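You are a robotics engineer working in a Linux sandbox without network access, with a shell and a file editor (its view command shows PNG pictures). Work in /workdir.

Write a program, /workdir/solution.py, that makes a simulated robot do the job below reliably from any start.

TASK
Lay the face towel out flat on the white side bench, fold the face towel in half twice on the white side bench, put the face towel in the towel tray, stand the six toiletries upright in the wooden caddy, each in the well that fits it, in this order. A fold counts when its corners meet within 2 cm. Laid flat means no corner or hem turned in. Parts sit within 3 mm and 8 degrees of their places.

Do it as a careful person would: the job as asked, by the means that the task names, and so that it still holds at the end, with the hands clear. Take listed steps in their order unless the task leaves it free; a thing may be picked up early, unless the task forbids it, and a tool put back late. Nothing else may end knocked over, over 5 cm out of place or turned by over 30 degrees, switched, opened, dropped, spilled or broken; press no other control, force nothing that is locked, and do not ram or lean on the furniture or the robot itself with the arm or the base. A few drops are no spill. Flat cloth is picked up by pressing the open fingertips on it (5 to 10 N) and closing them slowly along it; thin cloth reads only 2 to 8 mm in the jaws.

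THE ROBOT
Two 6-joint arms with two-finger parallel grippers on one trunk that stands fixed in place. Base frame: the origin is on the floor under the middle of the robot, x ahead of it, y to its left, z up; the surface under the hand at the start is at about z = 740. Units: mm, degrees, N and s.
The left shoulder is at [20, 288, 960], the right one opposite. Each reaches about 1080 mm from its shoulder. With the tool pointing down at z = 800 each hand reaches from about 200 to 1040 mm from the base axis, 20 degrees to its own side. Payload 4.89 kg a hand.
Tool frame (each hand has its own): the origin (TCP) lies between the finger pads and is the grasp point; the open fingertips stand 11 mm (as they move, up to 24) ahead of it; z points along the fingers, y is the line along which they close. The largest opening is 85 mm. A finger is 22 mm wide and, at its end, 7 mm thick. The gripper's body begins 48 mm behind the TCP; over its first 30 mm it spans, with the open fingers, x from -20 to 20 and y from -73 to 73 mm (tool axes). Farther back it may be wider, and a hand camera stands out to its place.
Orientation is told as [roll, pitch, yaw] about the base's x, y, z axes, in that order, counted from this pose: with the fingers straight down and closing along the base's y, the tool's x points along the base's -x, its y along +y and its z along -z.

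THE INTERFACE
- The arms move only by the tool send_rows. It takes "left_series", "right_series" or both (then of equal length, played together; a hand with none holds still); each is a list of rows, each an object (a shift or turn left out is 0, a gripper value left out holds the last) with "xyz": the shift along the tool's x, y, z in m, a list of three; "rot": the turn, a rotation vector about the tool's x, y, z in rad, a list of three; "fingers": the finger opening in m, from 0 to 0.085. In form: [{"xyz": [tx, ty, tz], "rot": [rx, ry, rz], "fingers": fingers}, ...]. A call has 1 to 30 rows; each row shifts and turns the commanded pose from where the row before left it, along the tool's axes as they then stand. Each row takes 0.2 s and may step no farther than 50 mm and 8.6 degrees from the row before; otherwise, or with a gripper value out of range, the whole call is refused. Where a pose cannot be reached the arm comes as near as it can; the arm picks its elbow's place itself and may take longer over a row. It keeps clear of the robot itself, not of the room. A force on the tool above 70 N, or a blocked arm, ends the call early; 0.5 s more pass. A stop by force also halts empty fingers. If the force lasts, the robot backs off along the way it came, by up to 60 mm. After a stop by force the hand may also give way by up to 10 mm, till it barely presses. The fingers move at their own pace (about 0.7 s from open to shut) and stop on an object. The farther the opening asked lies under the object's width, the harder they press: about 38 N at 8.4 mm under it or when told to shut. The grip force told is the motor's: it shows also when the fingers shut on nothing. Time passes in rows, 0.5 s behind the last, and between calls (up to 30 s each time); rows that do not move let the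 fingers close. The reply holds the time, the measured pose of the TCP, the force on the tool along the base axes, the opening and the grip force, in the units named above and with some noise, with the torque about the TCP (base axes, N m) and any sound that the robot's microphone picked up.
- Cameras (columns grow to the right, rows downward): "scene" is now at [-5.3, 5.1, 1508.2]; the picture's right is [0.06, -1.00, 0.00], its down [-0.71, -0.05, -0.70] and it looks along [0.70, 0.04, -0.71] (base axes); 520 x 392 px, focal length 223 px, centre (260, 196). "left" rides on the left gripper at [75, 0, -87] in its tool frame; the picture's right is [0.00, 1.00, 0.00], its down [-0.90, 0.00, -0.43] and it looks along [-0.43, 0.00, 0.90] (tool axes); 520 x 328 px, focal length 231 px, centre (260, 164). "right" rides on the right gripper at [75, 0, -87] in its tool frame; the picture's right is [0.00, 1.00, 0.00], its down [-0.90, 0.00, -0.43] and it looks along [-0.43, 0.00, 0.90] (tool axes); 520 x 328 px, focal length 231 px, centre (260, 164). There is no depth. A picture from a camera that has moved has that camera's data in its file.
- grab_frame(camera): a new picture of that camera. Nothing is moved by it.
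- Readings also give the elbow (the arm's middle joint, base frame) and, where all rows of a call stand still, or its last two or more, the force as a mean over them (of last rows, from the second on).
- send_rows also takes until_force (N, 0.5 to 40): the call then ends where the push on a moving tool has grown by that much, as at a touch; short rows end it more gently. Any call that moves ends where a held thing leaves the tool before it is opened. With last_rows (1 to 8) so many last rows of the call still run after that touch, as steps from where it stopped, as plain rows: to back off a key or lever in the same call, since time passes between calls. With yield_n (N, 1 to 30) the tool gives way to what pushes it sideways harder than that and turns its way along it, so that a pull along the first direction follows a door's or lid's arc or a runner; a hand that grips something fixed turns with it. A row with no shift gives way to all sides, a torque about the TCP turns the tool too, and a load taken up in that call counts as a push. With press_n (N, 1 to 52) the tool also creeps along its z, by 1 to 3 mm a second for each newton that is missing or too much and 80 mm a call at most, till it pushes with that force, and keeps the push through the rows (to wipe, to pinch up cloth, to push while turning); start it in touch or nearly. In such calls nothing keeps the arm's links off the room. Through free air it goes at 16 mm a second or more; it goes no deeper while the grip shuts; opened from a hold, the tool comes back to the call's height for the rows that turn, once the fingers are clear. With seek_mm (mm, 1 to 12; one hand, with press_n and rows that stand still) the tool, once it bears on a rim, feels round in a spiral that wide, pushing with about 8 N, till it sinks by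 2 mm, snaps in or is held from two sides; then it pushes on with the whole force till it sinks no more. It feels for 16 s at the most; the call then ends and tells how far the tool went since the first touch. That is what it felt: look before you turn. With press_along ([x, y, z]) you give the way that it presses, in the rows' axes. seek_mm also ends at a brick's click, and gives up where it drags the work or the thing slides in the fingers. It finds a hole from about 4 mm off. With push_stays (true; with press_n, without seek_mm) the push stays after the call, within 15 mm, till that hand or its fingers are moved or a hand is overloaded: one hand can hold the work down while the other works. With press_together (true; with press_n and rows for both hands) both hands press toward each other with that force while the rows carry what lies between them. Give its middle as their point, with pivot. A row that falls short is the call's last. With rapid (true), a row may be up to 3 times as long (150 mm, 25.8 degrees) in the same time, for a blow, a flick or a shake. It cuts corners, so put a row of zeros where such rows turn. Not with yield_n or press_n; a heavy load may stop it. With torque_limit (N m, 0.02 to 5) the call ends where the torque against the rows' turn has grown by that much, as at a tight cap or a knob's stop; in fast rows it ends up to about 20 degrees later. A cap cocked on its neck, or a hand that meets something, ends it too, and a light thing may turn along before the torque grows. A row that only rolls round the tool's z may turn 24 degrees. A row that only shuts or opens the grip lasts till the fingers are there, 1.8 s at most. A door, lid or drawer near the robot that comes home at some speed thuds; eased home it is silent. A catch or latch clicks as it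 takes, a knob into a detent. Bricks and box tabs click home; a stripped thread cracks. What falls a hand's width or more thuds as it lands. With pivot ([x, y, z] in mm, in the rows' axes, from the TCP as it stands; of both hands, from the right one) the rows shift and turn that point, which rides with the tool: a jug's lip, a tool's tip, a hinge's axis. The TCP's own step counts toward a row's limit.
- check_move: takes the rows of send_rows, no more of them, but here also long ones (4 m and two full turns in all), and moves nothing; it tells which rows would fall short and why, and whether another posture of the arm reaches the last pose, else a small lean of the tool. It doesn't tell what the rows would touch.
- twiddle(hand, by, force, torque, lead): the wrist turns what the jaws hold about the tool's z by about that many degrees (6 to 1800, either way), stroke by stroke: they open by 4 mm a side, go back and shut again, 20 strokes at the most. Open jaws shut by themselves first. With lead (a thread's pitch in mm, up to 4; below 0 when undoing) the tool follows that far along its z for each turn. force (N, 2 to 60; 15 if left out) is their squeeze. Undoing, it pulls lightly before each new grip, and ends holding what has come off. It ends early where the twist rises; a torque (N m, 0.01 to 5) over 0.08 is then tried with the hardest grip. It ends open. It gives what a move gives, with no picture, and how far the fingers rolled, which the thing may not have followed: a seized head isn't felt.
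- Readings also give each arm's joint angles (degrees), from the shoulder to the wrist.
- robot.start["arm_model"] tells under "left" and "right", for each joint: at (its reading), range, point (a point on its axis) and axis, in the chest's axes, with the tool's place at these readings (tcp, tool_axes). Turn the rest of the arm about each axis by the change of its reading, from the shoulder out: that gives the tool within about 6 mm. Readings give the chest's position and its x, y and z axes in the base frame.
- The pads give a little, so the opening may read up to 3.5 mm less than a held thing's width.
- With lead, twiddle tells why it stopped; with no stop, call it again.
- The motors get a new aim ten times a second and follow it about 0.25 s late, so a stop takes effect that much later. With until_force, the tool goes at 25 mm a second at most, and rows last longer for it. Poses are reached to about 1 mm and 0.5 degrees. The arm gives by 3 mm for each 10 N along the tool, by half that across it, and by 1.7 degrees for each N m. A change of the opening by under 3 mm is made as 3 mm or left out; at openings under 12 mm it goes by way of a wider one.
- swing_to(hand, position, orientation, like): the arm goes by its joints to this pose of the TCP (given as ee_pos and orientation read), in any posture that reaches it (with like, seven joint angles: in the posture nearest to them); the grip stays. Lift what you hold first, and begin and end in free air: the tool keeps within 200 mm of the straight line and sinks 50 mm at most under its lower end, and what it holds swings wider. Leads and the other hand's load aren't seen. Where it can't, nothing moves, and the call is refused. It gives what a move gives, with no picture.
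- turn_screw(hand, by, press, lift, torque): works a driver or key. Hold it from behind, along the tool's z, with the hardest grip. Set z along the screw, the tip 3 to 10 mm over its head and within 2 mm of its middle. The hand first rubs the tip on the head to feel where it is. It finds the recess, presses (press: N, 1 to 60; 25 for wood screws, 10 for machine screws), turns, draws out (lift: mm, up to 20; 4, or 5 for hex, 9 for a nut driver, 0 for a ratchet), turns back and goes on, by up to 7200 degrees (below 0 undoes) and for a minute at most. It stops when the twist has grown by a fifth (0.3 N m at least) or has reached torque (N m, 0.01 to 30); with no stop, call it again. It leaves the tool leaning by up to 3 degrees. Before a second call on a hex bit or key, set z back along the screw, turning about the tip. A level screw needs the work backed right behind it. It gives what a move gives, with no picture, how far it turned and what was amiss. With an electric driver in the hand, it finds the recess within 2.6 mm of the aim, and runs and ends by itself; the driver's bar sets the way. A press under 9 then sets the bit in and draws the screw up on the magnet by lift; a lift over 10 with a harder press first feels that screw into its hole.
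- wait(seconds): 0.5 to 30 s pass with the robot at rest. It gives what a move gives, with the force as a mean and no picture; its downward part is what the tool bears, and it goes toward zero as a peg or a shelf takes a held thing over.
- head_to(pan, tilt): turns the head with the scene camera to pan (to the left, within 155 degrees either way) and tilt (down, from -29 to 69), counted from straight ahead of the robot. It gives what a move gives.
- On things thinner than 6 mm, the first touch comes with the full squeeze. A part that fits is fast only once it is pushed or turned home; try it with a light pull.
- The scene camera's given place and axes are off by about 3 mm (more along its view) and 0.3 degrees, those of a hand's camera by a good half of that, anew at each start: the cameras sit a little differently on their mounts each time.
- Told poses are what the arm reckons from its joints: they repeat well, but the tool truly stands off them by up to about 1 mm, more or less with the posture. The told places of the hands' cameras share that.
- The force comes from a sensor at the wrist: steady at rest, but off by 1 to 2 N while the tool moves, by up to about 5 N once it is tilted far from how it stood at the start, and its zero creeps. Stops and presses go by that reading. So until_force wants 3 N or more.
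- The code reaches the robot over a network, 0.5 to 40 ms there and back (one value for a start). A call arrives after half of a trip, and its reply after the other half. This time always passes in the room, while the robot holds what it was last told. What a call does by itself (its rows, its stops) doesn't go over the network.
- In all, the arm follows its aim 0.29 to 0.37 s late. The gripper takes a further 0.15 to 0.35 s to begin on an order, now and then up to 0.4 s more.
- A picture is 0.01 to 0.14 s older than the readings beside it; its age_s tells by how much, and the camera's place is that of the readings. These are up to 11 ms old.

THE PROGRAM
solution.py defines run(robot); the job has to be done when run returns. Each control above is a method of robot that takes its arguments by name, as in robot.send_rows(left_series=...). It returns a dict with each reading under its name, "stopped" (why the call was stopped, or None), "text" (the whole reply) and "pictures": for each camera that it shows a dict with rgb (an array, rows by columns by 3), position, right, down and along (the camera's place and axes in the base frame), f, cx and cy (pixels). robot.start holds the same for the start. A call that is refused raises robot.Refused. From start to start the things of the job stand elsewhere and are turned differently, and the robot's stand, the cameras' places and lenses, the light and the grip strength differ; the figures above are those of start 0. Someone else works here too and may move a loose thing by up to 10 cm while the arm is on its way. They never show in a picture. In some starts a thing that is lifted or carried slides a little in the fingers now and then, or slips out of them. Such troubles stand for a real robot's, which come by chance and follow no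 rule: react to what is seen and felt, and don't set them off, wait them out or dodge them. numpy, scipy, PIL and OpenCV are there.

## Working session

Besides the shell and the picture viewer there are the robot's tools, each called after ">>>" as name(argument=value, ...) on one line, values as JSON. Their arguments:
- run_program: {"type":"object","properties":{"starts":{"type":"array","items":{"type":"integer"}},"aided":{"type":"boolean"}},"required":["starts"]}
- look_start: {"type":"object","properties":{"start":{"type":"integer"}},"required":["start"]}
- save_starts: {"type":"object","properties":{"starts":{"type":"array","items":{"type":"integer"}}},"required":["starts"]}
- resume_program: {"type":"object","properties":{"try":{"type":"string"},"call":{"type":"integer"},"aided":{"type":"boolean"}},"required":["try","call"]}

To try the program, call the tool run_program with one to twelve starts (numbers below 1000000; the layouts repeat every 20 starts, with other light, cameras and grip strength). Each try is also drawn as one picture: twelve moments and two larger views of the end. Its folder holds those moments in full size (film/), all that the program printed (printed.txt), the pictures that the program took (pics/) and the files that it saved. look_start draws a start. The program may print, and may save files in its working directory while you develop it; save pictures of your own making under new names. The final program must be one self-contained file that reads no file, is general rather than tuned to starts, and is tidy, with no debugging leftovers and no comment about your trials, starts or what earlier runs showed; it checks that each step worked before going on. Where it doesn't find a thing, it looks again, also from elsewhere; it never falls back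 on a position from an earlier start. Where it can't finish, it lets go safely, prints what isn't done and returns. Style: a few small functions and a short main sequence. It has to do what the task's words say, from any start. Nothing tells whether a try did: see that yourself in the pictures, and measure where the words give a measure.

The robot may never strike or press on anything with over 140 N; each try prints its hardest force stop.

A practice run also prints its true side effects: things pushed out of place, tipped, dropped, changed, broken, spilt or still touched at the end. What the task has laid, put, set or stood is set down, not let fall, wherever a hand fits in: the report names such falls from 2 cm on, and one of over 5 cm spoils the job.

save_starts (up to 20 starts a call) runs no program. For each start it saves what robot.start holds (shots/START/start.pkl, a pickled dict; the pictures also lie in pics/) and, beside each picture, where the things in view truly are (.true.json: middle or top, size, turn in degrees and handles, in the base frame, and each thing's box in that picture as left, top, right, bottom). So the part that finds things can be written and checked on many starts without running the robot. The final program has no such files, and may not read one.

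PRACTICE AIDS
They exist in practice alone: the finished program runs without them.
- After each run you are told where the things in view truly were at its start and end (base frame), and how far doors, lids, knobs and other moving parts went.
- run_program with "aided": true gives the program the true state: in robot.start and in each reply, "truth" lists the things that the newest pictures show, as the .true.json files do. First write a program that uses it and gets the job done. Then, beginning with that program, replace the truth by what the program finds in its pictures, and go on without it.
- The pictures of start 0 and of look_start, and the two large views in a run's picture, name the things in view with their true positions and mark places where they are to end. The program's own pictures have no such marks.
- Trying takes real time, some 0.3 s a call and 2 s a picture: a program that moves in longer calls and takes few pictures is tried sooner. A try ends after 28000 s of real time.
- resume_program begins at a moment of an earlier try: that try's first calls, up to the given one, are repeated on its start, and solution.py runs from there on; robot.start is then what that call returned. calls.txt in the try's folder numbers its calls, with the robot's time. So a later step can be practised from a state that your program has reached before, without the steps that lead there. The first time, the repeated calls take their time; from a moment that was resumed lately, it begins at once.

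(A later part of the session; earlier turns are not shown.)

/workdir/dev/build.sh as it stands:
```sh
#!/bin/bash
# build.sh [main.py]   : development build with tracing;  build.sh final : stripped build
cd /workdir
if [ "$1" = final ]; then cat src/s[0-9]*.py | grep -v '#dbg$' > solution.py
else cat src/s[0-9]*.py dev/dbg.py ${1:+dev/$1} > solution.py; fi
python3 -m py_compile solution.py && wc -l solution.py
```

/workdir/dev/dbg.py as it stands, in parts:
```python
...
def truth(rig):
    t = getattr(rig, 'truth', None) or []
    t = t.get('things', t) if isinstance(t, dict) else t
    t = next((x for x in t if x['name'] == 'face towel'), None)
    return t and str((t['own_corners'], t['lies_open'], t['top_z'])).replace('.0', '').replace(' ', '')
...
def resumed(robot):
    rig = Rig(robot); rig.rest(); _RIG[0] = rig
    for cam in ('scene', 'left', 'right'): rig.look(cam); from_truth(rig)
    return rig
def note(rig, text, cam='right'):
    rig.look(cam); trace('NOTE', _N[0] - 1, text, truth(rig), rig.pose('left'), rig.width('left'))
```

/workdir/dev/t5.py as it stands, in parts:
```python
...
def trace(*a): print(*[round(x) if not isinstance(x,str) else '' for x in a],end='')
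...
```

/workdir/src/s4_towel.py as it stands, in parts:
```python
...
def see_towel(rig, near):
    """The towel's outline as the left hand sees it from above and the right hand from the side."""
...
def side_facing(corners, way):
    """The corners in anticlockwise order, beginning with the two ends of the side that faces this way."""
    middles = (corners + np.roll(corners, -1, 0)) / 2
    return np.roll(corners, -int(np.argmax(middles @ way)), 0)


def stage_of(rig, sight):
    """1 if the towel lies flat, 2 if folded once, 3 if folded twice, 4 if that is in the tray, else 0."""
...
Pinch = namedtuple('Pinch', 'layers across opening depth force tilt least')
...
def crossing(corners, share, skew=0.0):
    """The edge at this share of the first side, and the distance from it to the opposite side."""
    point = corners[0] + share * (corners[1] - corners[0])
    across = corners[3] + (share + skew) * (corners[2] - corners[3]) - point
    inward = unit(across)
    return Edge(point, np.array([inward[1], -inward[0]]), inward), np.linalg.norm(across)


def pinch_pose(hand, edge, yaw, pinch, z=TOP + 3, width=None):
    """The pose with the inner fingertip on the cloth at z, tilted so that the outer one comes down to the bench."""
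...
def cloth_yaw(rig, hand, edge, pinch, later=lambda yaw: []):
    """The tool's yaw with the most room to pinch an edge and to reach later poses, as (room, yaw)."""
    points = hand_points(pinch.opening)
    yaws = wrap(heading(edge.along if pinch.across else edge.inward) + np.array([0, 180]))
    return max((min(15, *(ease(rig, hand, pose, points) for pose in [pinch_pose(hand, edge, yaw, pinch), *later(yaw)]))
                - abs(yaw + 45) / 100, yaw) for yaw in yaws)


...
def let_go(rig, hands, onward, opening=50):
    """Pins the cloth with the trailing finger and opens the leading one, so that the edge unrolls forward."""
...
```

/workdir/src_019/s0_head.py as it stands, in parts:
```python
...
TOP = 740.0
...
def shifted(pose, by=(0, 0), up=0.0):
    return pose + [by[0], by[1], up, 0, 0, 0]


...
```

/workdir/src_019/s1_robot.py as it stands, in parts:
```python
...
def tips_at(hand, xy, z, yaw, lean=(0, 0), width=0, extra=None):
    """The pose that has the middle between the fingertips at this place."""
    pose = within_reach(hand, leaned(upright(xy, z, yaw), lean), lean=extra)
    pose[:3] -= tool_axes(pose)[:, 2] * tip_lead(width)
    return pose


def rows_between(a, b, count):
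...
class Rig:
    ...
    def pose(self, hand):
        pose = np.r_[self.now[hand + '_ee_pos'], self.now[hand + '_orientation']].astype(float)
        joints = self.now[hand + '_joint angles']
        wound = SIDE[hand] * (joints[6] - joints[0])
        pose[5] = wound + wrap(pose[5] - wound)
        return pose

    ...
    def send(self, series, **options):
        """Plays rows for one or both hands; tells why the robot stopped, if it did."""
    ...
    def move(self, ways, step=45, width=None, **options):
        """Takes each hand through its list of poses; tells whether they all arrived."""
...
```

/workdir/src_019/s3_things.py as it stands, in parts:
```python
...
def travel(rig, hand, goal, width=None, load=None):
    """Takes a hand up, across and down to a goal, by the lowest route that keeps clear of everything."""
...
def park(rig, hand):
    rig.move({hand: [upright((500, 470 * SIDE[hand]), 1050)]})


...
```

```bash
cd /workdir; cat src/s2_vision.py src/s3_things.py
```

```text
# ---------------------------------------------------------------- seeing

# Hue, its tolerance and least saturation, measured against the white of the bench.
COLOURS = {'teal': (178, 15, .2), 'pink': (20, 13, .2), 'lilac': (66, 20, .1), 'blue': (140, 18, .07),
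           'mint': (214, 19, .07), 'yellow': (-74, 9, .12), 'wood': (-55, 10, .16),
           'tan': (-42, 12, .1), 'amber': (-21, 18, .07), 'gold': (-62, 20, .12)}
BENCH = (485, 990)
GAMMA = 2.2


class View:
    """One picture, balanced on the bench's white, with its camera."""

    def __init__(self, picture, bench, offset=None):
        self.calibrated = offset is not None
        self.eye = np.asarray(picture['position'], float) + (offset if self.calibrated else 0)
        self.axes = np.array([picture['right'], picture['down'], picture['along']], float)
        self.focal = picture['f']
        self.middle = np.array([picture['cx'], picture['cy']]) - 0.5
        self.light = cv2.GaussianBlur((np.asarray(picture['rgb'], np.float32) + 4) ** GAMMA, (0, 0), 0.7)
        light = np.log(self.light) / GAMMA
        red, green, blue = light.transpose(2, 0, 1)
        self.tone = np.dstack([red - green, blue - green, light.mean(2)])
        self.hidden = np.zeros(red.shape, np.uint8)
        self.on_bench = self.bench_mask(bench)
        pale = (np.hypot(red - green, blue - green) < 0.25) & (self.tone[..., 2] > 4.4)
        sample = self.tone[pale & self.on_bench] if (pale & self.on_bench).sum() > 500 else self.tone[pale]
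        self.tone -= np.median(sample, 0)
        self.hue = np.degrees(np.arctan2(self.tone[..., 1], self.tone[..., 0]))
        self.saturation = np.hypot(self.tone[..., 0], self.tone[..., 1])

    def pixels(self, points):
        seen = (np.asarray(points, float) - self.eye) @ self.axes.T
        return self.focal * seen[..., :2] / np.maximum(seen[..., 2:], 5) + self.middle

    def ground(self, pixels, z=TOP):
        """Where the rays through these pixels meet the level plane at z."""
        rays = (np.asarray(pixels) - self.middle) / self.focal @ self.axes[:2] + self.axes[2]
        return self.eye[:2] + rays[..., :2] * (z - self.eye[2]) / np.minimum(rays[..., 2:], -1e-3)

    def bench_mask(self, bench, z=TOP):
        if bench is None:
            return np.ones(self.hidden.shape, bool)
        grid = np.moveaxis(np.indices(self.hidden.shape)[::-1], 0, 2)
        local = (self.ground(grid, z) - bench[:2]) @ turn(bench)[:2, :2]
        return (abs(local) < np.divide(BENCH, 2)).all(2)

    def paint(self, image, points, value=1, margin=0):
        """Fills the outline of a convex body in an image."""
        hull = cv2.convexHull(np.clip(self.pixels(points) + margin, -3000, 3000).astype(np.float32))
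        return cv2.fillConvexPoly(image, np.round(hull * 16).astype(np.int32), value, shift=4)

    def hide_hand(self, pose, width):
        sections = finger_sections(width) + [1.5, 1.5, -1.5, 1.5]
        for side, k in itertools.product((1, -1), range(len(sections) - 1)):
            points = section_points(sections[k:k + 2], side) @ tool_axes(pose).T + pose[:3]
            if ((points - self.eye) @ self.axes[2]).min() > 5:
                self.paint(self.hidden, points)

    def without(self, bodies):
        """The same picture with these convex bodies counted as hidden."""
        view = copy.copy(self)
        view.hidden = self.hidden.copy()
        for points in bodies:
            view.paint(view.hidden, points + 0.08 * (points - points.mean(0)))
        return view

    @functools.lru_cache(40)
    def mask(self, colour):
        level = self.tone[..., 2]
        if colour == 'black':
            found = (level < -0.7) & (self.saturation < 0.2)
        elif colour == 'white':
            found = (level > -0.7) & (self.saturation < 0.08)
        else:
            hue, tolerance, least = COLOURS[colour]
            found = (abs(wrap(self.hue - hue)) < tolerance) & (self.saturation > least)
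        return found & (self.hidden == 0)

    def towel(self):
        """For each pixel, about the share of it that the towel fills."""
        inside = self.mask('teal')
        if not inside.any():
            return np.zeros(inside.shape, np.float32)
        tint = -self.tone[..., 0]
        excess = self.light[..., 1] * (1 - np.exp(-GAMMA * tint))
        share = np.maximum(excess / np.median(excess[inside]), tint / (0.6 * np.median(tint[inside])))
        return share * cv2.dilate(inside.astype(np.uint8), np.ones((5, 5)))


def sample(image, pixels, outside=0):
    pixels = np.asarray(pixels, np.float32)
    return cv2.remap(np.asarray(image, np.float32), pixels[..., 0], pixels[..., 1], cv2.INTER_LINEAR,
                     borderMode=cv2.BORDER_CONSTANT, borderValue=(outside,) * 4)


def near_first(view, parts, pose):
    return sorted(parts, key=lambda part: (part[0] is not None,
                                           np.linalg.norm(placed(part[1].mean(0), pose) - view.eye)))


def edges(view, parts, pose, covered):
    """Model points on the visible outlines of convex parts, and the outlines' normals in the picture."""
    covered = covered.copy()
    points, normals = [], []
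    for colour, shape in near_first(view, parts, pose):
        pixels = view.pixels(placed(shape, pose))
        loop = cv2.convexHull(pixels.astype(np.float32), returnPoints=False)[:, 0]
        loop = np.r_[loop, loop[0]]
        sides = np.diff(pixels[loop], axis=0)
        run = np.r_[0, np.cumsum(np.linalg.norm(sides, axis=1))]
        at = np.arange(1, run[-1], max(2, run[-1] / 300))
        spots = np.stack([np.interp(at, run, c) for c in shape[loop].T], 1)
        sides = sides[np.searchsorted(run, at) - 1]
        seen = sample(covered, view.pixels(placed(spots, pose))[None], 1)[0] == 0
        points.append(spots[seen])
        normals.append((sides[:, ::-1] * [1, -1] / np.linalg.norm(sides, axis=1, keepdims=True))[seen])
        if colour:
            view.paint(covered, placed(shape, pose))
    return np.vstack(points), np.vstack(normals)


def edge_offsets(view, pixels, normals, span):
    """How far along each normal the picture's edge lies, in pixels, and how clear it is (0 to 1)."""
    steps = np.arange(-span - 1.5, span + 1.6, 0.5)
    line = sample(view.light, pixels[:, None] + normals[:, None] * steps[:, None], np.nan)
    line = line / (GAMMA * line.mean(1, keepdims=True)) @ [[2.5, 0, 1 / 3], [-2.5, -2.5, 1 / 3], [0, 2.5, 1 / 3]]
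    slope = np.nan_to_num(np.linalg.norm(line[:, 2:] - line[:, :-2], axis=2))
    before, here, after = slope[:, :-2], slope[:, 1:-1], slope[:, 2:]
    peaks = (here >= before) & (here > after)
    best = np.argmax(peaks * here * np.exp(-0.5 * (steps[2:-2] / span) ** 2), 1)
    before, here, after, found = (a[np.arange(len(best)), best] for a in (before, here, after, peaks))
    fine = 0.25 * (after - before) / np.maximum(2 * here - before - after, 1e-6)
    return (steps[2:-2][best] + fine) * found, np.clip(here / 0.1 - 0.2, 0, 1) * found


def fit(views, parts, pose, free=(0, 1, 5), spans=(4, 3, 2, 2)):
    """Draws the model's outlines onto the pictures' edges; gives its pose and the share that agrees."""
    pose, free, agreed = np.array(pose, float), list(free), 0.0
    for span in spans:
        slopes, misses, weights = [], [], []
        for view in views:
            points, normals = edges(view, parts, pose, view.hidden)
            if len(points) < 10:
                continue
            pixels = view.pixels(placed(points, pose))
            miss, weight = edge_offsets(view, pixels, normals, span)
            slopes.append(np.stack([((view.pixels(placed(points, pose + 0.1 * np.eye(6)[k])) - pixels)
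                                     * normals).sum(1) / 0.1 for k in free], 1))
            misses.append(miss)
            weights.append(weight)
        if not slopes:
            return pose, 0.0
        slope, miss, clear = np.vstack(slopes), np.concatenate(misses), np.concatenate(weights)
        change = np.zeros(len(free))
        for scale in (span, span / 2, span / 4, span / 4):
            weight = clear / (1 + ((miss - slope @ change) / scale) ** 2)
            change = np.linalg.solve(slope.T * weight @ slope + 0.05 * np.eye(len(free)), slope.T @ (weight * miss))
        pose[free] += change
        agreed = np.mean((abs(miss - slope @ change) < 0.7) & (clear > 0.1))
    return pose, agreed


def match(view, parts, pose, span):
    """Slides the model's colours over the picture; gives the best place and its score (1 at best)."""
    margin = 150
    canvas = np.pad(np.zeros_like(view.hidden), margin)
    parts = [part for part in near_first(view, parts, pose)[::-1] if part[0]]
    for k, (_, shape) in enumerate(parts):
        view.paint(canvas, placed(shape, pose), k + 1, margin)
    rim = (cv2.dilate(canvas, np.ones((7, 7))) > 0) & (canvas == 0)
    x, y, w, h = cv2.boundingRect(rim.astype(np.uint8))
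    if min(w, h) < 8:
        return pose, 0.0
    drawn, rim = canvas[y:y + h, x:x + w], rim[y:y + h, x:x + w]

    def slide(mask, stencil):
        field = np.pad(mask, span + margin)[y:y + h + 2 * span, x:x + w + 2 * span]
        return cv2.matchTemplate(field.astype(np.float32), stencil.astype(np.float32), cv2.TM_CCORR)

    weights = [(0.3 if colour == 'white' else 1) * (drawn == k + 1) for k, (colour, _) in enumerate(parts)]
    score = sum(slide(view.mask(colour), weight - 0.7 * rim * (colour != 'white'))
                for (colour, _), weight in zip(parts, weights))
    score /= np.maximum(slide(view.hidden == 0, sum(weights)), max(0.6 * sum(weights).sum(), 20))
    _, best, _, where = cv2.minMaxLoc(score)
    middle = placed(parts[0][1].mean(0), pose)
    moved = view.ground(view.pixels(middle) + where - span, middle[2])
    return shifted(pose, moved - middle[:2]), best


# ---------------------------------------------------------------- the rigid things

# size: length, width, height; symmetry: the turn after which it looks the same (0: round);
# parts: convex bodies with their colours; well: its place in the caddy.
Model = namedtuple('Model', 'size symmetry parts well', defaults=[None])

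TOILETRIES = {
    'mask jar': Model((48, 48, 36), 0, [('mint', lathe((22, 0), (24, 2), (24, 26))),
                                        ('white', lathe((24, 26), (24, 36)))], (-62, -27)),
    'face soap': Model((50, 22, 38), 180, [('lilac', block(49.8, 21.8, 38, 2, 1))], (6, -27)),
    'balm stick': Model((29, 29, 54), 0, [('yellow', lathe((12.5, 0), (14.5, 2), (14.5, 35.5))),
                                          ('white', lathe((14.5, 35.5), (14.5, 54)))], (72, -27)),
    'face oil': Model((28, 28, 75), 90, [('amber', block(26.8, 26.8, 46, 2, 1.2)),
                                         ('gold', lathe((8.1, 46), (8.1, 57.5))),
                                         ('black', lathe((6, 57.5), (6, 68.5), (3, 75))),
                                         (None, oblong(26, 26, 45.6, 2))], (-2, 31)),
    'mask brush': Model((22, 22, 78), 0, [('black', lathe((8.5, 0), (10.5, 2), (10.4, 44))),
                                          ('gold', lathe((10.6, 44), (10.6, 54.5))),
                                          ('tan', lathe((10.5, 54.5), (12, 62), (12.3, 70), (10.8, 75), (4, 78)))],
                        (66, 31)),
    'toner bottle': Model((36, 36, 84), 0, [('blue', lathe((16.5, 0), (18, 1.5), (18, 58.5), (11, 66))),
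                                            ('white', lathe((11, 67.5), (11, 84)))], (-68, 31)),
}
WELL_RIMS = {name: (None, (oblong(*np.add(m.size[:2], 1.9), 22) if m.symmetry else ring(m.size[0] / 2 + 1, 22))
                    + [*m.well, 0]) for name, m in TOILETRIES.items()}
MODELS = {**TOILETRIES,
          'caddy': Model((200, 118, 22), 360, [('wood', block(200, 118, 22)), *WELL_RIMS.values()]),
          'tray': Model((225, 225, 22), 90, [('pink', np.vstack([oblong(218, 218, 0, 18), oblong(224, 224, 8, 21),
                                                                 oblong(224, 224, 22, 21)]))])}


def body(name, pose):
    return placed(np.vstack([shape for _, shape in MODELS[name].parts]), pose)


def shown(view, name, pose):
    """The share of a thing's outlines that is neither hidden nor outside the picture."""
    points = np.vstack([shape[np.linspace(0, len(shape) - 1, 16).astype(int)] for _, shape in MODELS[name].parts])
    return 1 - sample(view.hidden, view.pixels(placed(points, pose))[None], 1).mean()


def on_bench(bench, xy, margin=0):
    return (abs((xy[:2] - bench[:2]) @ turn(bench)[:2, :2]) < np.divide(BENCH, 2) + margin).all()


def settle(view, name, pose, spans=(4, 3, 2, 2)):
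    """Fits a standing thing near this pose; gives the pose and how well it explains the picture."""
    model = MODELS[name]
    free = [0, 1] + [5] * bool(model.symmetry) + [2] * (name not in TOILETRIES and not view.calibrated)
    fitted, agreed = fit([view], model.parts, pose, free, spans)
    if abs(fitted[2] - pose[2]) > 10 or (name == 'caddy' and agreed < 0.68):
        return pose, 0.0
    score = agreed * match(view, model.parts, fitted, 1)[1]
    return upright(view.ground(view.pixels(fitted[:3]), pose[2]), pose[2], fitted[5]), score


def candidates(view, name):
    """Rough standing poses of a thing, one for each patch of its colours on the bench."""
    model = MODELS[name]
    for colour, shape in model.parts:
        if colour in (None, 'white', 'gold'):
            continue
        found = (view.mask(colour) & view.on_bench).astype(np.uint8)
        count, _, stats, middles = cv2.connectedComponentsWithStats(found)
        for k in np.argsort(-stats[1:, 4])[:4] + 1:
            xy = view.ground(middles[k], TOP + shape[:, 2].mean())
            area = stats[k, 4] * (np.linalg.norm(view.eye - [*xy, TOP]) / view.focal) ** 2
            if 0.1 < area / (model.size[0] * model.size[1]) < 8:
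                span = int(max(stats[k, 2:4]) / 3) + 4
                options = [match(view, model.parts, upright(xy, yaw=yaw), span)
                           for yaw in range(0, min(model.symmetry, 180) or 1, 10)]
                pose, score = max(options, key=lambda option: option[1])
                if score > 0.3:
                    yield from (pose + [0, 0, 0, 0, 0, yaw] for yaw in range(0, model.symmetry or 1, 180))


def find(views, name, bench, known=None):
    """The pose of a standing thing in these pictures, or None."""
    options = [] if known is None else [(*settle(view, name, known), view) for view in views]
    if max((option[1] for option in options), default=0) < 0.45:
        spans = (4, 3, 2, 2) if name in TOILETRIES else (14, 10, 7, 4, 3, 2, 2)
        options += [(*settle(view, name, pose, spans), view) for view in views for pose in candidates(view, name)]
    options = [(score - gap(pose, view.eye) / 1000, pose) for pose, score, view in options
               if score > 0.33 and on_bench(bench, pose) and shown(view, name, pose) > 0.4 + 0.4 * (name in TOILETRIES)]
    trace('find', name, max(options, key=lambda option: option[0], default=(0, None)))  #dbg
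    return max(options, key=lambda option: option[0], default=(0, None))[1]


def find_bench(views, near):
    """Looks for the bench's front and side edges around a place that is on it."""
    xs, ys = near[0] + np.arange(-500, 400, 4.0), near[1] + np.arange(-800, 800, 4.0)
    grid = np.stack(np.meshgrid(xs, ys, [TOP], indexing='ij'), -1)[:, :, 0]
    shade = sum(sample(view.mask('white') - 0.5 * (view.hidden == 0), view.pixels(grid)) for view in views)
    depth, length = BENCH[0] // 4, BENCH[1] // 4
    stencil = np.pad(np.pad(np.zeros((depth - 26, length - 12)), 6, constant_values=1), 6, constant_values=-1)[:-12]
    where = cv2.minMaxLoc(cv2.matchTemplate(shade, stencil.astype(np.float32), cv2.TM_CCORR))[3]
    rough = upright((xs[where[1] + 6] + BENCH[0] / 2 - 2, ys[where[0] + 6] + BENCH[1] / 2 - 2))
    return fit(views, [(None, oblong(*BENCH, 0))], rough)[0]


def update(rig, views, names, forget=True):
    """Renews the places of things from pictures, and forgets those that are no longer there."""
    for name in names:
        known = rig.things.get(name)
        pose = find(views, name, rig.bench, known)
        if pose is not None:
            rig.things[name] = pose
        elif forget and known is not None and any(shown(view, name, known) > 0.97 for view in views):
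            del rig.things[name]


def lookout(rig, hand, along, across):
    """A high pose from which the hand's camera looks down on a part of the bench."""
    return within_reach(hand, upright(placed([along - 70, across, 0], rig.bench), 1080, 0, 10))


def survey(rig, names, forget=True):
    """Looks over the bench, from ever new places until all these things are known."""
    spots = [((0, 160), (0, -300)), ((60, 330), (60, -160)), ((-70, 100), (-70, -430)), ((110, 230), (110, -360))]
    for left, right in spots:
        rig.move({'left': [lookout(rig, 'left', *left)], 'right': [lookout(rig, 'right', *right)]}, width=85)
        update(rig, [rig.look(hand) for hand in HANDS], names, forget)
        if all(name in rig.things for name in names):
            return True
    return False


def locate_bench(rig):
    """Finds the towel with the head's camera, then the bench around it with the hands' cameras."""
    for pan in (None, 0, 20, -20):
        if pan is not None:
            rig.move({hand: [upright((450, 450 * SIDE[hand]), 1100)] for hand in HANDS})
            rig.now = rig.robot.head_to(pan=pan, tilt=45)
        view = rig.look('scene')
        rows, columns = np.nonzero(cv2.erode(view.mask('teal').astype(np.uint8), np.ones((3, 3))))
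        if len(rows) > 100:
            near = view.ground([np.median(columns), np.median(rows)], TOP + 20)
            rig.bench = upright(near + [50, 0])
            rig.move({'left': [lookout(rig, 'left', 0, 160)], 'right': [lookout(rig, 'right', 0, -300)]}, width=85)
            rig.bench = find_bench([rig.look(hand) for hand in HANDS], near)
            trace('bench', rig.bench)  #dbg
            return
    raise Stuck('the towel is nowhere to be seen')


# ---------------------------------------------------------------- keeping clear

def clearance(rig, points, leave_out=()):
    """The least distance from these points to the things, the wall and the basket beside the bench."""
    local = (points - rig.bench[:3]) @ turn(rig.bench)
    gaps = [BENCH[0] / 2 - local[:, 0], np.maximum(local[:, 1] + BENCH[1] / 2 + 20, local[:, 2] - 135)]
    for name, pose in rig.things.items():
        if name not in leave_out:
            model = MODELS[name]
            local = (points - pose[:3]) @ turn(pose)
            aside = ((abs(local[:, :2]) - np.divide(model.size[:2], 2)).max(1) if model.symmetry
                     else np.hypot(local[:, 0], local[:, 1]) - model.size[0] / 2 - 2)
            above = local[:, 2] - model.size[2]
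            gaps.append(np.maximum(aside, above if name in TOILETRIES else 3 * above))
    return min(g.min() for g in gaps)


def ease(rig, hand, pose, points, leave_out=()):
    """How much room there is at a pose, both to obstacles and to the end of the arm's reach."""
    return min(clearance(rig, points @ tool_axes(pose).T + pose[:3], leave_out), reach_left(hand, pose) + 5)


def travel(rig, hand, goal, width=None, load=None):
    """Takes a hand up, across and down to a goal, by the lowest route that keeps clear of everything."""
    start, best = rig.pose(hand), (-np.inf, None)
    points = hand_points(max(rig.width(hand), width or 0))
    points = points if load is None else np.vstack([points, load])
    for pull, level in itertools.product((0, 60, 130, 200), (0, 820, 845, 870, 895, 930)):
        ends = [shifted(p, up=max(level - p[2], 0)) for p in (start, goal)]
        inner = [shifted(p, pull * unit([60, 420 * SIDE[hand]] - p[:2])) for p in ends]
        way = [ends[0], *inner, ends[1]] if pull else ends
        steps = [p for a, b in zip(way, way[1:])
                 for p in np.linspace(a, b, int(max(gap(a, b) / 12, abs(a[5] - b[5]) / 10)) + 2)]
        room = min(ease(rig, hand, p, points) for p in steps)
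        if room > best[0] + 1:
            best = room, way
        if room >= 8:
            break
    way = [p for p, before in zip([*best[1], goal], [start, *best[1]]) if abs(p - before).max() > 0.5] or [goal]
    trace('travel', best[0], len(way))  #dbg
    return rig.move({hand: way}, width=width)


def park(rig, hand):
    rig.move({hand: [upright((500, 470 * SIDE[hand]), 1050)]})


def calibrate(rig, hand, name):
    """Finds where a hand's camera really sits, by looking at the tray or the caddy from three sides."""
    local = (rig.things[name][:3] - rig.bench[:3]) @ turn(rig.bench)
    over = placed([min(local[0], BENCH[0] / 2 - 110), local[1], 0], rig.bench)
    slopes, places = [], []
    for yaw in (-75, 0, 75):
        travel(rig, hand, within_reach(hand, upright(over, 900 if name == 'caddy' else 950, yaw), 15), 85)
        rig.rest()
        view = rig.look(hand)
        found = find([view], name, rig.bench, rig.things[name])
        if found is None:
            return False
        slopes.append(np.c_[-tool_axes(rig.pose(hand)), np.eye(3)[:, :2]])
        places.append(fit([view], MODELS[name].parts, found, (0, 1, 2, 5))[0][:3] - [0, 0, TOP])
    slopes, places = np.vstack(slopes), np.concatenate(places)
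    answer = np.linalg.lstsq(slopes, places, rcond=None)[0]
    trace('calibrate', hand, answer, slopes @ answer - places)  #dbg
    if abs(slopes @ answer - places).max() > 1.5:
        return False
    rig.lens_offset[hand] = rig.lens_offset.get(hand, 0) + answer[:3]
    rig.things[name] = upright(answer[3:], yaw=found[5])
    return True
```

```bash
cd /workdir; cat src/s6_toiletries.py; cat dev/m_toil.py; grep -n "STACK =" src_019/s4_towel.py; sed -n '/def draw_into_tray/,/^def put/p' src_019/s5_fold.py; cat dev/n1.py dev/ed.py dev/lg.sh
```

```text
# ---------------------------------------------------------------- the toiletries

WELL_FLOOR = 9.0
RIM = TOP + 22

# How a thing is held: the width between the pads, the tool's pitch, and its yaw against the thing's.
Hold = namedtuple('Hold', 'width pitch twist')


def seat(rig, name):
    """The pose of a toiletry standing in its well."""
    caddy = rig.things['caddy']
    return upright(placed([*TOILETRIES[name].well, 0], caddy), TOP + WELL_FLOOR, caddy[5])


def grasp_pose(name, stand, width, pitch, yaw):
    """The tool's pose that holds a standing thing with the fingertips just above the depth of a well."""
    lean = np.radians(pitch)
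    height = (28 if name == 'toner bottle' else 19) + 9 * np.cos(lean) + 11 * abs(np.sin(lean))
    pose = upright(stand, stand[2] + height, yaw, pitch)
    pose[:3] -= tool_axes(pose)[:, 2] * (tip_lead(width) - 9)
    return pose


def best_grasp(rig, name, stand, width, pitch, room):
    """The yaw with the most room to hold a thing standing here, as (room, pose)."""
    model = TOILETRIES[name]
    if model.symmetry:
        first = stand[5] + 90 * (width != model.size[1])
        yaws = wrap(first + np.arange(0, 360, model.symmetry))
    else:
        yaws = np.arange(-150, 151, 15)
    points = hand_points(width + room)
    poses = [grasp_pose(name, stand, width, pitch, yaw) for yaw in yaws]
    rooms = [min(ease(rig, 'right', p, points, [name]), reach_left('right', shifted(p, up=70)) + 5, 9)
             - abs(p[5]) / 100 for p in poses]
    return max(rooms), poses[int(np.argmax(rooms))]


def plan(rig, name):
    """The way to take a toiletry and to put it in its well, as (room, width, pick pose)."""
    options = []
    for width, pitch in itertools.product(set(TOILETRIES[name].size[:2]), (0, -8, 8, -16, 16, -24, 24, -32, 32)):
        room, pick = best_grasp(rig, name, rig.things[name], width, pitch, 14)
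        room = min(room, best_grasp(rig, name, seat(rig, name), width, pitch, 8)[0])
        options.append((room - abs(pitch) / 8 - (width > TOILETRIES[name].size[1]), width, pick))
    return max(options, key=lambda option: option[0])


def look_round(rig, seated, held=None, load=()):
    """Renews the caddy and the loose toiletries from where the right hand is."""
    rig.rest()
    view = rig.look('right')
    update(rig, [view.without(load)], [name for name in TOILETRIES if name not in seated and name != held])
    bodies = [body(name, rig.things[name]) for name in TOILETRIES if name in rig.things]
    update(rig, [view.without([*load, *bodies])], ['caddy'])
    if 'caddy' in rig.things:
        rig.things.update({name: seat(rig, name) for name in seated})
    return view


def pick_up(rig, name, seated):
    """Grips a toiletry; gives its width in the jaws, or None if that did not work."""
    for _ in range(3):
        room, width, pick = plan(rig, name)
        stand = rig.things[name]
        hover = shifted(pick, up=TOILETRIES[name].size[2])
        trace('plan', name, room, width, pick)  #dbg
        if not travel(rig, 'right', hover, width + 14):
            return None
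        look_round(rig, seated)
        if name not in rig.things or 'caddy' not in rig.things:
            return None
        seen = rig.things[name]
        twist = wrap(seen[5] - stand[5], TOILETRIES[name].symmetry) if TOILETRIES[name].symmetry else 0
        pick = grasp_pose(name, seen, width, pick[4], pick[5] + twist)
        if gap(seen, stand) < 10 and ease(rig, 'right', pick, hand_points(width + 14), [name]) > min(room - 3, 3):
            break
    else:
        return None
    if rig.move({'right': [shifted(pick, up=hover[2] - pick[2]), shifted(pick, up=12), pick]}, step=20):
        rig.grip(['right'], 0)
        trace('gripped', name, rig.width('right'))  #dbg
        if abs(rig.width('right') - width + 1) < 4:
            return width
    rig.grip(['right'], width + 14)
    rig.move({'right': [hover]})
    return None


def turned_parts(name, angle):
    return [(colour, shape @ turn(upright((0, 0), yaw=angle)).T) for colour, shape in TOILETRIES[name].parts]


def lower_into_well(rig, goal):
    """Lowers the held thing by feel; tells whether it went down to the well's floor."""
    for aside in ((0, 0), (1, 0), (-1, 0), (0, 1), (0, -1)):
        aim = shifted(goal, 1.3 * turn(goal)[:2, :2] @ aside)
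        for _ in range(2):
            rig.move({'right': [shifted(aim, up=17)]}, step=5)
            if gap(rig.pose('right'), aim) < 0.35:
                break
        rig.move({'right': [shifted(aim, up=-1.5)]}, step=2.5, until_force=4)
        if rig.pose('right')[2] < goal[2] + 5:
            return True
    return False


def put_in_well(rig, name, width, seated):
    tool = rig.pose('right')
    stand = rig.things.pop(name)
    parts = turned_parts(name, 90 * (width != TOILETRIES[name].size[1]))
    rig.rest()
    view = rig.look('right')
    stand, agreed = fit([view], parts, upright(stand, stand[2], tool[5]), (0, 1))
    held = (stand[:3] - tool[:3]) @ tool_axes(tool)
    free, agreed2 = fit([view], parts, stand, (0, 1, 2, 4))  #dbg
    trace('held', name, held, agreed, 'free', (free[:3] - tool[:3]) @ tool_axes(tool), free[4], agreed2)  #dbg
    load = (body(name, stand) - tool[:3]) @ tool_axes(tool)
    room, goal = best_grasp(rig, name, seat(rig, name), width, tool[4], 8)
    rig.move({'right': [shifted(tool, up=30)]}, step=15)
    travel(rig, 'right', shifted(goal, up=27), load=load)
    tool = rig.pose('right')
    view = look_round(rig, seated, name, [load @ tool_axes(tool).T + tool[:3]])
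    tool = rig.pose('right')
    guess = upright(tool[:3] + tool_axes(tool) @ held, (tool[:3] + tool_axes(tool) @ held)[2], tool[5])
    two, agreed = fit([view], parts, guess, (0, 1))  #dbg
    free, agreed2 = fit([view], parts, guess, (0, 1, 2, 4))  #dbg
    trace('hover', (two[:3] - tool[:3]) @ tool_axes(tool), agreed, 'free', (free[:3] - tool[:3]) @ tool_axes(tool), free[4], agreed2, 'room', room)  #dbg
    target = seat(rig, name)
    if TOILETRIES[name].symmetry:
        goal[5] += wrap(target[5] - goal[5], 90)
    goal[:3] = target[:3] - tool_axes(goal) @ held
    done = lower_into_well(rig, goal)
    trace('inserted', name, done, rig.pose('right')[:3] - goal[:3], rig.force('right'))  #dbg
    rig.grip(['right'], width + 8)
    rig.move({'right': [shifted(rig.pose('right'), up=TOILETRIES[name].size[2])]}, step=25)
    return done


def fill_caddy(rig):
    seated = []
    for _ in range(3):
        if ('caddy' in rig.things or survey(rig, ['caddy'])) and calibrate(rig, 'right', 'caddy'):
            break
    for _ in range(10):
        left = [name for name in TOILETRIES if name not in seated]
        if not left:
            return
        if not all(name in rig.things for name in ['caddy', *left]):
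            survey(rig, ['caddy', *left])
        left = [name for name in left if name in rig.things]
        name = max(left, key=lambda name: min(plan(rig, name)[0], 4) - 0.01 * TOILETRIES[name].size[2])
        width = pick_up(rig, name, seated)
        if width and put_in_well(rig, name, width, seated):
            seated.append(name)
            rig.things[name] = seat(rig, name)


def run(robot):
    rig = Rig(robot)
    locate_bench(rig)
    survey(rig, list(MODELS))
    rig.move({'left': [upright((500, 480), 1080)]})
    fill_caddy(rig)
124:HEM, DOUBLE, STACK = Pinch(1, 44, 32, 6, 3, 1.5), Pinch(2, 60, 50, 6, 20, 5), Pinch(4, 72, 60, 9, 27, 9)
def draw_into_tray(rig, corners):
    """Sets the tray behind the folded towel and draws the towel in, flat, by its far crease."""
    edge, length = crossing(side_facing(corners, [1, 0]), 0.5)
    onward = -edge.inward
    park(rig, 'right')
    behind = edge.point + 150 * onward
    slide_tray(rig, upright((min(behind[0], far_corner(rig)[0]), behind[1]), yaw=heading(onward)))
    yaw = cloth_yaw(rig, 'left', edge, STACK)[1]
    if pinch_edge(rig, 'left', edge, yaw, STACK, 28):
        start = edge.point - (STACK.depth - 5) * onward
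        end = rig.things['tray'][:2] + (length / 2 - STACK.depth + 8) * onward
        way = [(start + 10 * onward, 25), (start + 50 * onward, 50), (end - 70 * onward, 45), (end - 15 * onward, 35), (end, 20)]
        rig.move({'left': [tips_at('left', xy, TOP + z, yaw) for xy, z in way]}, step=15)
    let_go(rig, ['left'], onward, 60)


def put_towel_away(rig):
from lib import *
ims=[]; cols=0
for run in sys.argv[1:]:
    print(run); n=0
    for l in open(f'/workdir/runs/{run}/log.txt'):
        w=l.split()
        if w[1]!='NOTE': continue
        t=eval(w[4]); C=np.array(t[0]) if t else None
        if t and not n: o=np.argsort(C[:,2])
        if t: print('  ',w[3],C[o[0]],str((C[o[1:]]-C[o[0]]).tolist()).replace(' ',''),'spread',round(max(gap(a,b) for a in C for b in C)),w[-1])
        v=look(run,int(w[2])); m=v.mask('teal'); ys,xs=np.nonzero(cv2.erode(m.astype(np.uint8),np.ones((3,3))))
        cx,cy=(xs.min()+xs.max())/2,(ys.min()+ys.max())/2; k=min(290/(np.ptp(xs)+30),220/(np.ptp(ys)+30))
        im=cv2.warpAffine(v.rgb[...,::-1],np.array([[k,0,145-k*cx],[0,k,110-k*cy]]),(290,220),flags=cv2.INTER_CUBIC)
        im=np.clip((im/255.)**0.8*1.15*255,0,255).astype(np.uint8)
        cv2.putText(im,w[3],(2,12),0,.45,(0,0,255)); ims.append(im[::-1,::-1] if 0 else im); n+=1
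    cols=max(cols,n)
mont(ims,'/workdir/v/m.png',min(cols,6),1)
def sub(p, *pairs):
    p='/workdir/src/'+p; s=open(p).read()
    for a,b in pairs:
        assert s.count(a)==1,(p,a,s.count(a)); s=s.replace(a,b)
    open(p,'w').write(s)
def redef(p, name, text):
    """replace a top-level def"""
    import re
    p='/workdir/src/'+p; s=open(p).read()
    m=re.search(r'^def %s\(.*?(?=^\S|\Z)'%name, s, re.S|re.M) if False else None
    a=s.index('def %s('%name); m=re.search(r'\n\n\n(?=\S)|\n*\Z', s[a:]); b=a+m.start()
    s=s[:a]+text.strip('\n')+s[b:] if text.strip() else s[:a]+s[b:].lstrip('\n')
    open(p,'w').write(s)
#!/bin/bash
# lg.sh run pattern
for r in /workdir/runs/$1*; do echo "== $(basename $r)"; grep -E "$2" $r/log.txt | cut -c1-${3:-150}; done
```

```bash
cd /workdir; cat > dev/m_x.py <<'EOF'
def CYCLE(*a): return False
def pick():
    import os
    for k in range(99):
        try: os.mkdir('/tmp/variant_%d' % k); return k
        except FileExistsError: pass
def run(robot):
    rig = resumed(robot); K = pick(); trace('variant', K)
    t = eval(truth(rig)); near = np.array(t[0])[0, :2] + [-70, 80]
    sight = see_towel(rig, near); note(rig, 'start%d' % K, 'left')
    park(rig, 'right')
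    P, keep = [(Pinch(6.5, True, 66, 50, 12, 40, 7), 1), (Pinch(4, True, 72, 60, 9, 27, 9), 0), (Pinch(6.5, True, 56, 42, 12, 40, 7), 1), (Pinch(5.5, True, 80, 64, 12, 40, 7), 1)][K]
    edge, length = crossing(side_facing(sight.corners, [0, 1]), 0.5)
    onward = -edge.inward
    yaw = cloth_yaw(rig, 'left', edge, P)[1]
    widths = np.linspace(P.opening, 16, 9)
    poses = [pinch_pose('left', edge, yaw, P, TOP + 28, w) for w in widths]
    travel(rig, 'left', pinch_pose('left', edge, yaw, P, TOP + 70), P.opening)
    rig.move({'left': [shifted(poses[0], up=15), poses[0]]}, step=20)
    closing = [{**rows_between(a, b, 1)[0], 'fingers': width / 1000} for a, b, width in zip(poses, poses[1:], widths[1:])]
    rig.send({'left': [{}] * 11 + closing + [{'fingers': 0, 'xyz': [0.001, 0, 0]}, {'xyz': [-0.001, 0, 0]}, {}]}, press_n=P.force)
    note(rig, 'pinched', 'left')
    p = rig.pose('left'); lean = 25 * keep * onward
    start = edge.point - (P.depth - 5) * onward
    end = rig.things['tray'][:2] + (length / 2 - P.depth + 8) * onward
    way = [(start + 10 * onward, 28), (start + 50 * onward, 55), (end - 70 * onward, 50), (end - 15 * onward, 38), (end, 20)]
    rig.move({'left': [tips_at('left', xy, TOP + z, yaw, lean) for xy, z in way[:2]]}, step=15); note(rig, 'lifted', 'left')
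    rig.move({'left': [tips_at('left', xy, TOP + z, yaw, lean) for xy, z in way[2:]]}, step=15); note(rig, 'drawn', 'left')
    let_go(rig, ['left'], onward, 60)
    sight = see_towel(rig, rig.things['tray'][:2]); note(rig, 'end', 'left'); stage_of(rig, sight)
EOF
dev/build.sh m_x.py; rm -rf /tmp/variant_*
```

```text
1314 solution.py
```

>>> resume_program(try="035_start2", call=200, aided=true)

```text
start 2: the program ran to its end; ended at 347 s after 25 calls; force stops 0; side effects: none; picture: runs/036_start2/film.png
truly, at the start (base frame, mm): face towel middle [673.0, 178.0, 763.0], its own corners [[779.0, 213.0, 745.0], [672.0, 140.0, 742.0], [728.0, 100.0, 743.0], [589.0, 313.0, 743.0]], 25% lying open; white side bench top [748.0, 140.0, 740.0], turned 90.0 degrees; towel tray top [778.0, 455.0, 744.0], turned -93.0 degrees; wooden caddy middle [822.0, -114.0, 751.0], turned -1.0 degrees; toner bottle middle [638.0, -86.0, 782.0], turned 65.0 degrees; face oil bottle middle [556.0, -306.0, 777.0], turned 68.0 degrees; mask brush middle [609.0, -277.0, 779.0], turned -56.0 degrees; mask jar middle [659.0, -193.0, 758.0], turned -21.0 degrees; wrapped face soap middle [884.0, -232.0, 759.0], turned -162.0 degrees; balm stick middle [538.0, -173.0, 767.0], turned 66.0 degrees; pink pyjama shorts middle [621.0, -466.0, 781.0], its own corners (two of the hem, then the upper outer ends) [[577.0, -451.0, 745.0], [585.0, -562.0, 746.0], [698.0, -566.0, 745.0], [720.0, -437.0, 747.0]], the middle of its top edge [649.0, -532.0, 745.0], 17% lying open; towel tray middle [778.0, 455.0, 751.0], turned -93.0 degrees; washing basket middle [625.0, -486.0, 780.0], turned -90.0 degrees
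truly, at the end (base frame, mm): face towel middle [634.0, 501.0, 757.0], its own corners [[708.0, 425.0, 752.0], [699.0, 419.0, 759.0], [706.0, 429.0, 765.0], [703.0, 419.0, 749.0]], 25% lying open; white side bench top [748.0, 140.0, 740.0], turned 90.0 degrees; towel tray top [629.0, 500.0, 744.0], turned -90.0 degrees; wooden caddy middle [822.0, -114.0, 751.0], turned -1.0 degrees; toner bottle middle [638.0, -86.0, 782.0], turned 65.0 degrees; mask brush middle [609.0, -277.0, 779.0], turned -56.0 degrees; mask jar middle [659.0, -193.0, 758.0], turned -21.0 degrees; wrapped face soap middle [884.0, -232.0, 759.0], turned -162.0 degrees; balm stick middle [538.0, -173.0, 767.0], turned 66.0 degrees; light switch rocker middle [986.0, 450.0, 1143.0], turned to 7.0 degrees (shut -7.0, open 7.0); towel tray middle [629.0, 500.0, 751.0], turned -90.0 degrees
truly, parts that move: door lever turns from 0 (shut) to 40 (open) degrees: -0 at the start, -0 to -0 on the way, -0 at the end; light switch rocker turns from -7 (shut) to 7 (open) degrees: 7 at the start, 7 to 7 on the way, 7 at the end
```

>>> resume_program(try="035_start2", call=200, aided=true)

```text
start 2: the program ran to its end; ended at 348 s after 25 calls; force stops 0; side effects: none; picture: runs/037_start2/film.png
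truly, at the start (base frame, mm): face towel middle [673.0, 178.0, 763.0], its own corners [[779.0, 213.0, 745.0], [672.0, 140.0, 742.0], [728.0, 100.0, 743.0], [589.0, 313.0, 743.0]], 25% lying open; white side bench top [748.0, 140.0, 740.0], turned 90.0 degrees; towel tray top [778.0, 455.0, 744.0], turned -93.0 degrees; wooden caddy middle [822.0, -114.0, 751.0], turned -1.0 degrees; toner bottle middle [638.0, -86.0, 782.0], turned 65.0 degrees; face oil bottle middle [556.0, -306.0, 777.0], turned 68.0 degrees; mask brush middle [609.0, -277.0, 779.0], turned -56.0 degrees; mask jar middle [659.0, -193.0, 758.0], turned -21.0 degrees; wrapped face soap middle [884.0, -232.0, 759.0], turned -162.0 degrees; balm stick middle [538.0, -173.0, 767.0], turned 66.0 degrees; pink pyjama shorts middle [621.0, -466.0, 781.0], its own corners (two of the hem, then the upper outer ends) [[577.0, -451.0, 745.0], [585.0, -562.0, 746.0], [698.0, -566.0, 745.0], [720.0, -437.0, 747.0]], the middle of its top edge [649.0, -532.0, 745.0], 17% lying open; towel tray middle [778.0, 455.0, 751.0], turned -93.0 degrees; washing basket middle [625.0, -486.0, 780.0], turned -90.0 degrees
truly, at the end (base frame, mm): face towel middle [632.0, 494.0, 757.0], its own corners [[704.0, 416.0, 752.0], [696.0, 410.0, 759.0], [703.0, 422.0, 765.0], [699.0, 412.0, 749.0]], 26% lying open; white side bench top [748.0, 140.0, 740.0], turned 90.0 degrees; towel tray top [629.0, 500.0, 744.0], turned -90.0 degrees; wooden caddy middle [822.0, -114.0, 751.0], turned -1.0 degrees; toner bottle middle [638.0, -86.0, 782.0], turned 65.0 degrees; mask brush middle [609.0, -277.0, 779.0], turned -56.0 degrees; mask jar middle [659.0, -193.0, 758.0], turned -21.0 degrees; wrapped face soap middle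 [884.0, -232.0, 759.0], turned -162.0 degrees; balm stick middle [538.0, -173.0, 767.0], turned 66.0 degrees; light switch rocker middle [986.0, 450.0, 1143.0], turned to 7.0 degrees (shut -7.0, open 7.0); towel tray middle [629.0, 500.0, 751.0], turned -90.0 degrees
truly, parts that move: light switch rocker turns from -7 (shut) to 7 (open) degrees: 7 at the start, 7 to 7 on the way, 7 at the end
```

>>> resume_program(try="035_start2", call=200, aided=true)

```text
start 2: the program ran to its end; ended at 346 s after 25 calls; force stops 0; side effects: none; picture: runs/038_start2/film.png
truly, at the start (base frame, mm): face towel middle [673.0, 178.0, 763.0], its own corners [[779.0, 213.0, 745.0], [672.0, 140.0, 742.0], [728.0, 100.0, 743.0], [589.0, 313.0, 743.0]], 25% lying open; white side bench top [748.0, 140.0, 740.0], turned 90.0 degrees; towel tray top [778.0, 455.0, 744.0], turned -93.0 degrees; wooden caddy middle [822.0, -114.0, 751.0], turned -1.0 degrees; toner bottle middle [638.0, -86.0, 782.0], turned 65.0 degrees; face oil bottle middle [556.0, -306.0, 777.0], turned 68.0 degrees; mask brush middle [609.0, -277.0, 779.0], turned -56.0 degrees; mask jar middle [659.0, -193.0, 758.0], turned -21.0 degrees; wrapped face soap middle [884.0, -232.0, 759.0], turned -162.0 degrees; balm stick middle [538.0, -173.0, 767.0], turned 66.0 degrees; pink pyjama shorts middle [621.0, -466.0, 781.0], its own corners (two of the hem, then the upper outer ends) [[577.0, -451.0, 745.0], [585.0, -562.0, 746.0], [698.0, -566.0, 745.0], [720.0, -437.0, 747.0]], the middle of its top edge [649.0, -532.0, 745.0], 17% lying open; towel tray middle [778.0, 455.0, 751.0], turned -93.0 degrees; washing basket middle [625.0, -486.0, 780.0], turned -90.0 degrees
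truly, at the end (base frame, mm): face towel middle [636.0, 510.0, 756.0], its own corners [[710.0, 431.0, 753.0], [702.0, 432.0, 760.0], [709.0, 446.0, 766.0], [709.0, 426.0, 748.0]], 26% lying open; white side bench top [748.0, 140.0, 740.0], turned 90.0 degrees; towel tray top [630.0, 511.0, 744.0], turned -90.0 degrees; wooden caddy middle [822.0, -114.0, 751.0], turned -1.0 degrees; toner bottle middle [638.0, -86.0, 782.0], turned 65.0 degrees; mask brush middle [609.0, -277.0, 779.0], turned -56.0 degrees; mask jar middle [659.0, -193.0, 758.0], turned -21.0 degrees; wrapped face soap middle [884.0, -232.0, 759.0], turned -162.0 degrees; balm stick middle [538.0, -173.0, 767.0], turned 66.0 degrees; light switch rocker middle [986.0, 450.0, 1143.0], turned to 7.0 degrees (shut -7.0, open 7.0); towel tray middle [630.0, 511.0, 751.0], turned -90.0 degrees
truly, parts that move: light switch rocker turns from -7 (shut) to 7 (open) degrees: 7 at the start, 7 to 7 on the way, 7 at the end
```

```bash
cd /workdir/dev; python3 n1.py 036_start2 037_start2 038_start2; ./lg.sh '03[678]' shape
```

```text
036_start2
   start0 [700 185 744] [[5,4,4],[-4,-3,11],[3,10,18]] spread 15 85.2
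   pinched [700 183 744] [[5,4,4],[-4,-3,11],[3,10,18]] spread 15 15.2
   lifted [709 245 744] [[5,4,4],[-4,-3,11],[4,9,17]] spread 14 15.2
   drawn [703 420 749] [[5,5,3],[-4,-1,10],[2,9,16]] spread 12 15.2
   end [703 419 749] [[5,6,3],[-4,0,10],[3,10,16]] spread 12 85.2
037_start2
   start1 [700 185 744] [[5,4,4],[-4,-3,11],[3,10,18]] spread 15 85.2
   pinched [699 181 744] [[5,4,4],[-4,-3,11],[3,9,18]] spread 14 14.3
   lifted [708 245 744] [[5,4,4],[-4,-3,11],[5,6,17]] spread 13 13.9
   drawn [699 415 749] [[5,5,3],[-3,-1,10],[3,10,17]] spread 13 13.9
   end [699 412 749] [[5,4,3],[-3,-2,10],[4,10,16]] spread 14 84.9
038_start2
   start2 [700 185 744] [[5,4,4],[-4,-3,11],[3,10,18]] spread 15 85.2
   pinched [700 184 744] [[5,4,4],[-4,-2,11],[3,10,18]] spread 14 9.6
   lifted [710 244 744] [[5,4,4],[-4,-2,11],[3,11,17]] spread 15 8.7
   drawn [708 416 748] [[1,5,5],[-8,6,12],[0,21,18]] spread 21 8.7
   end [709 426 748] [[1,5,5],[-7,6,12],[0,20,18]] spread 20 85.2
== 036_start2
345/208 shape [158,162,155,162] 5.9 1.0
== 037_start2
347/95 shape [157,164,155,161] 6.2 1.0
== 038_start2
345/69 shape [163,157,156,162] 4.0 1.0
```

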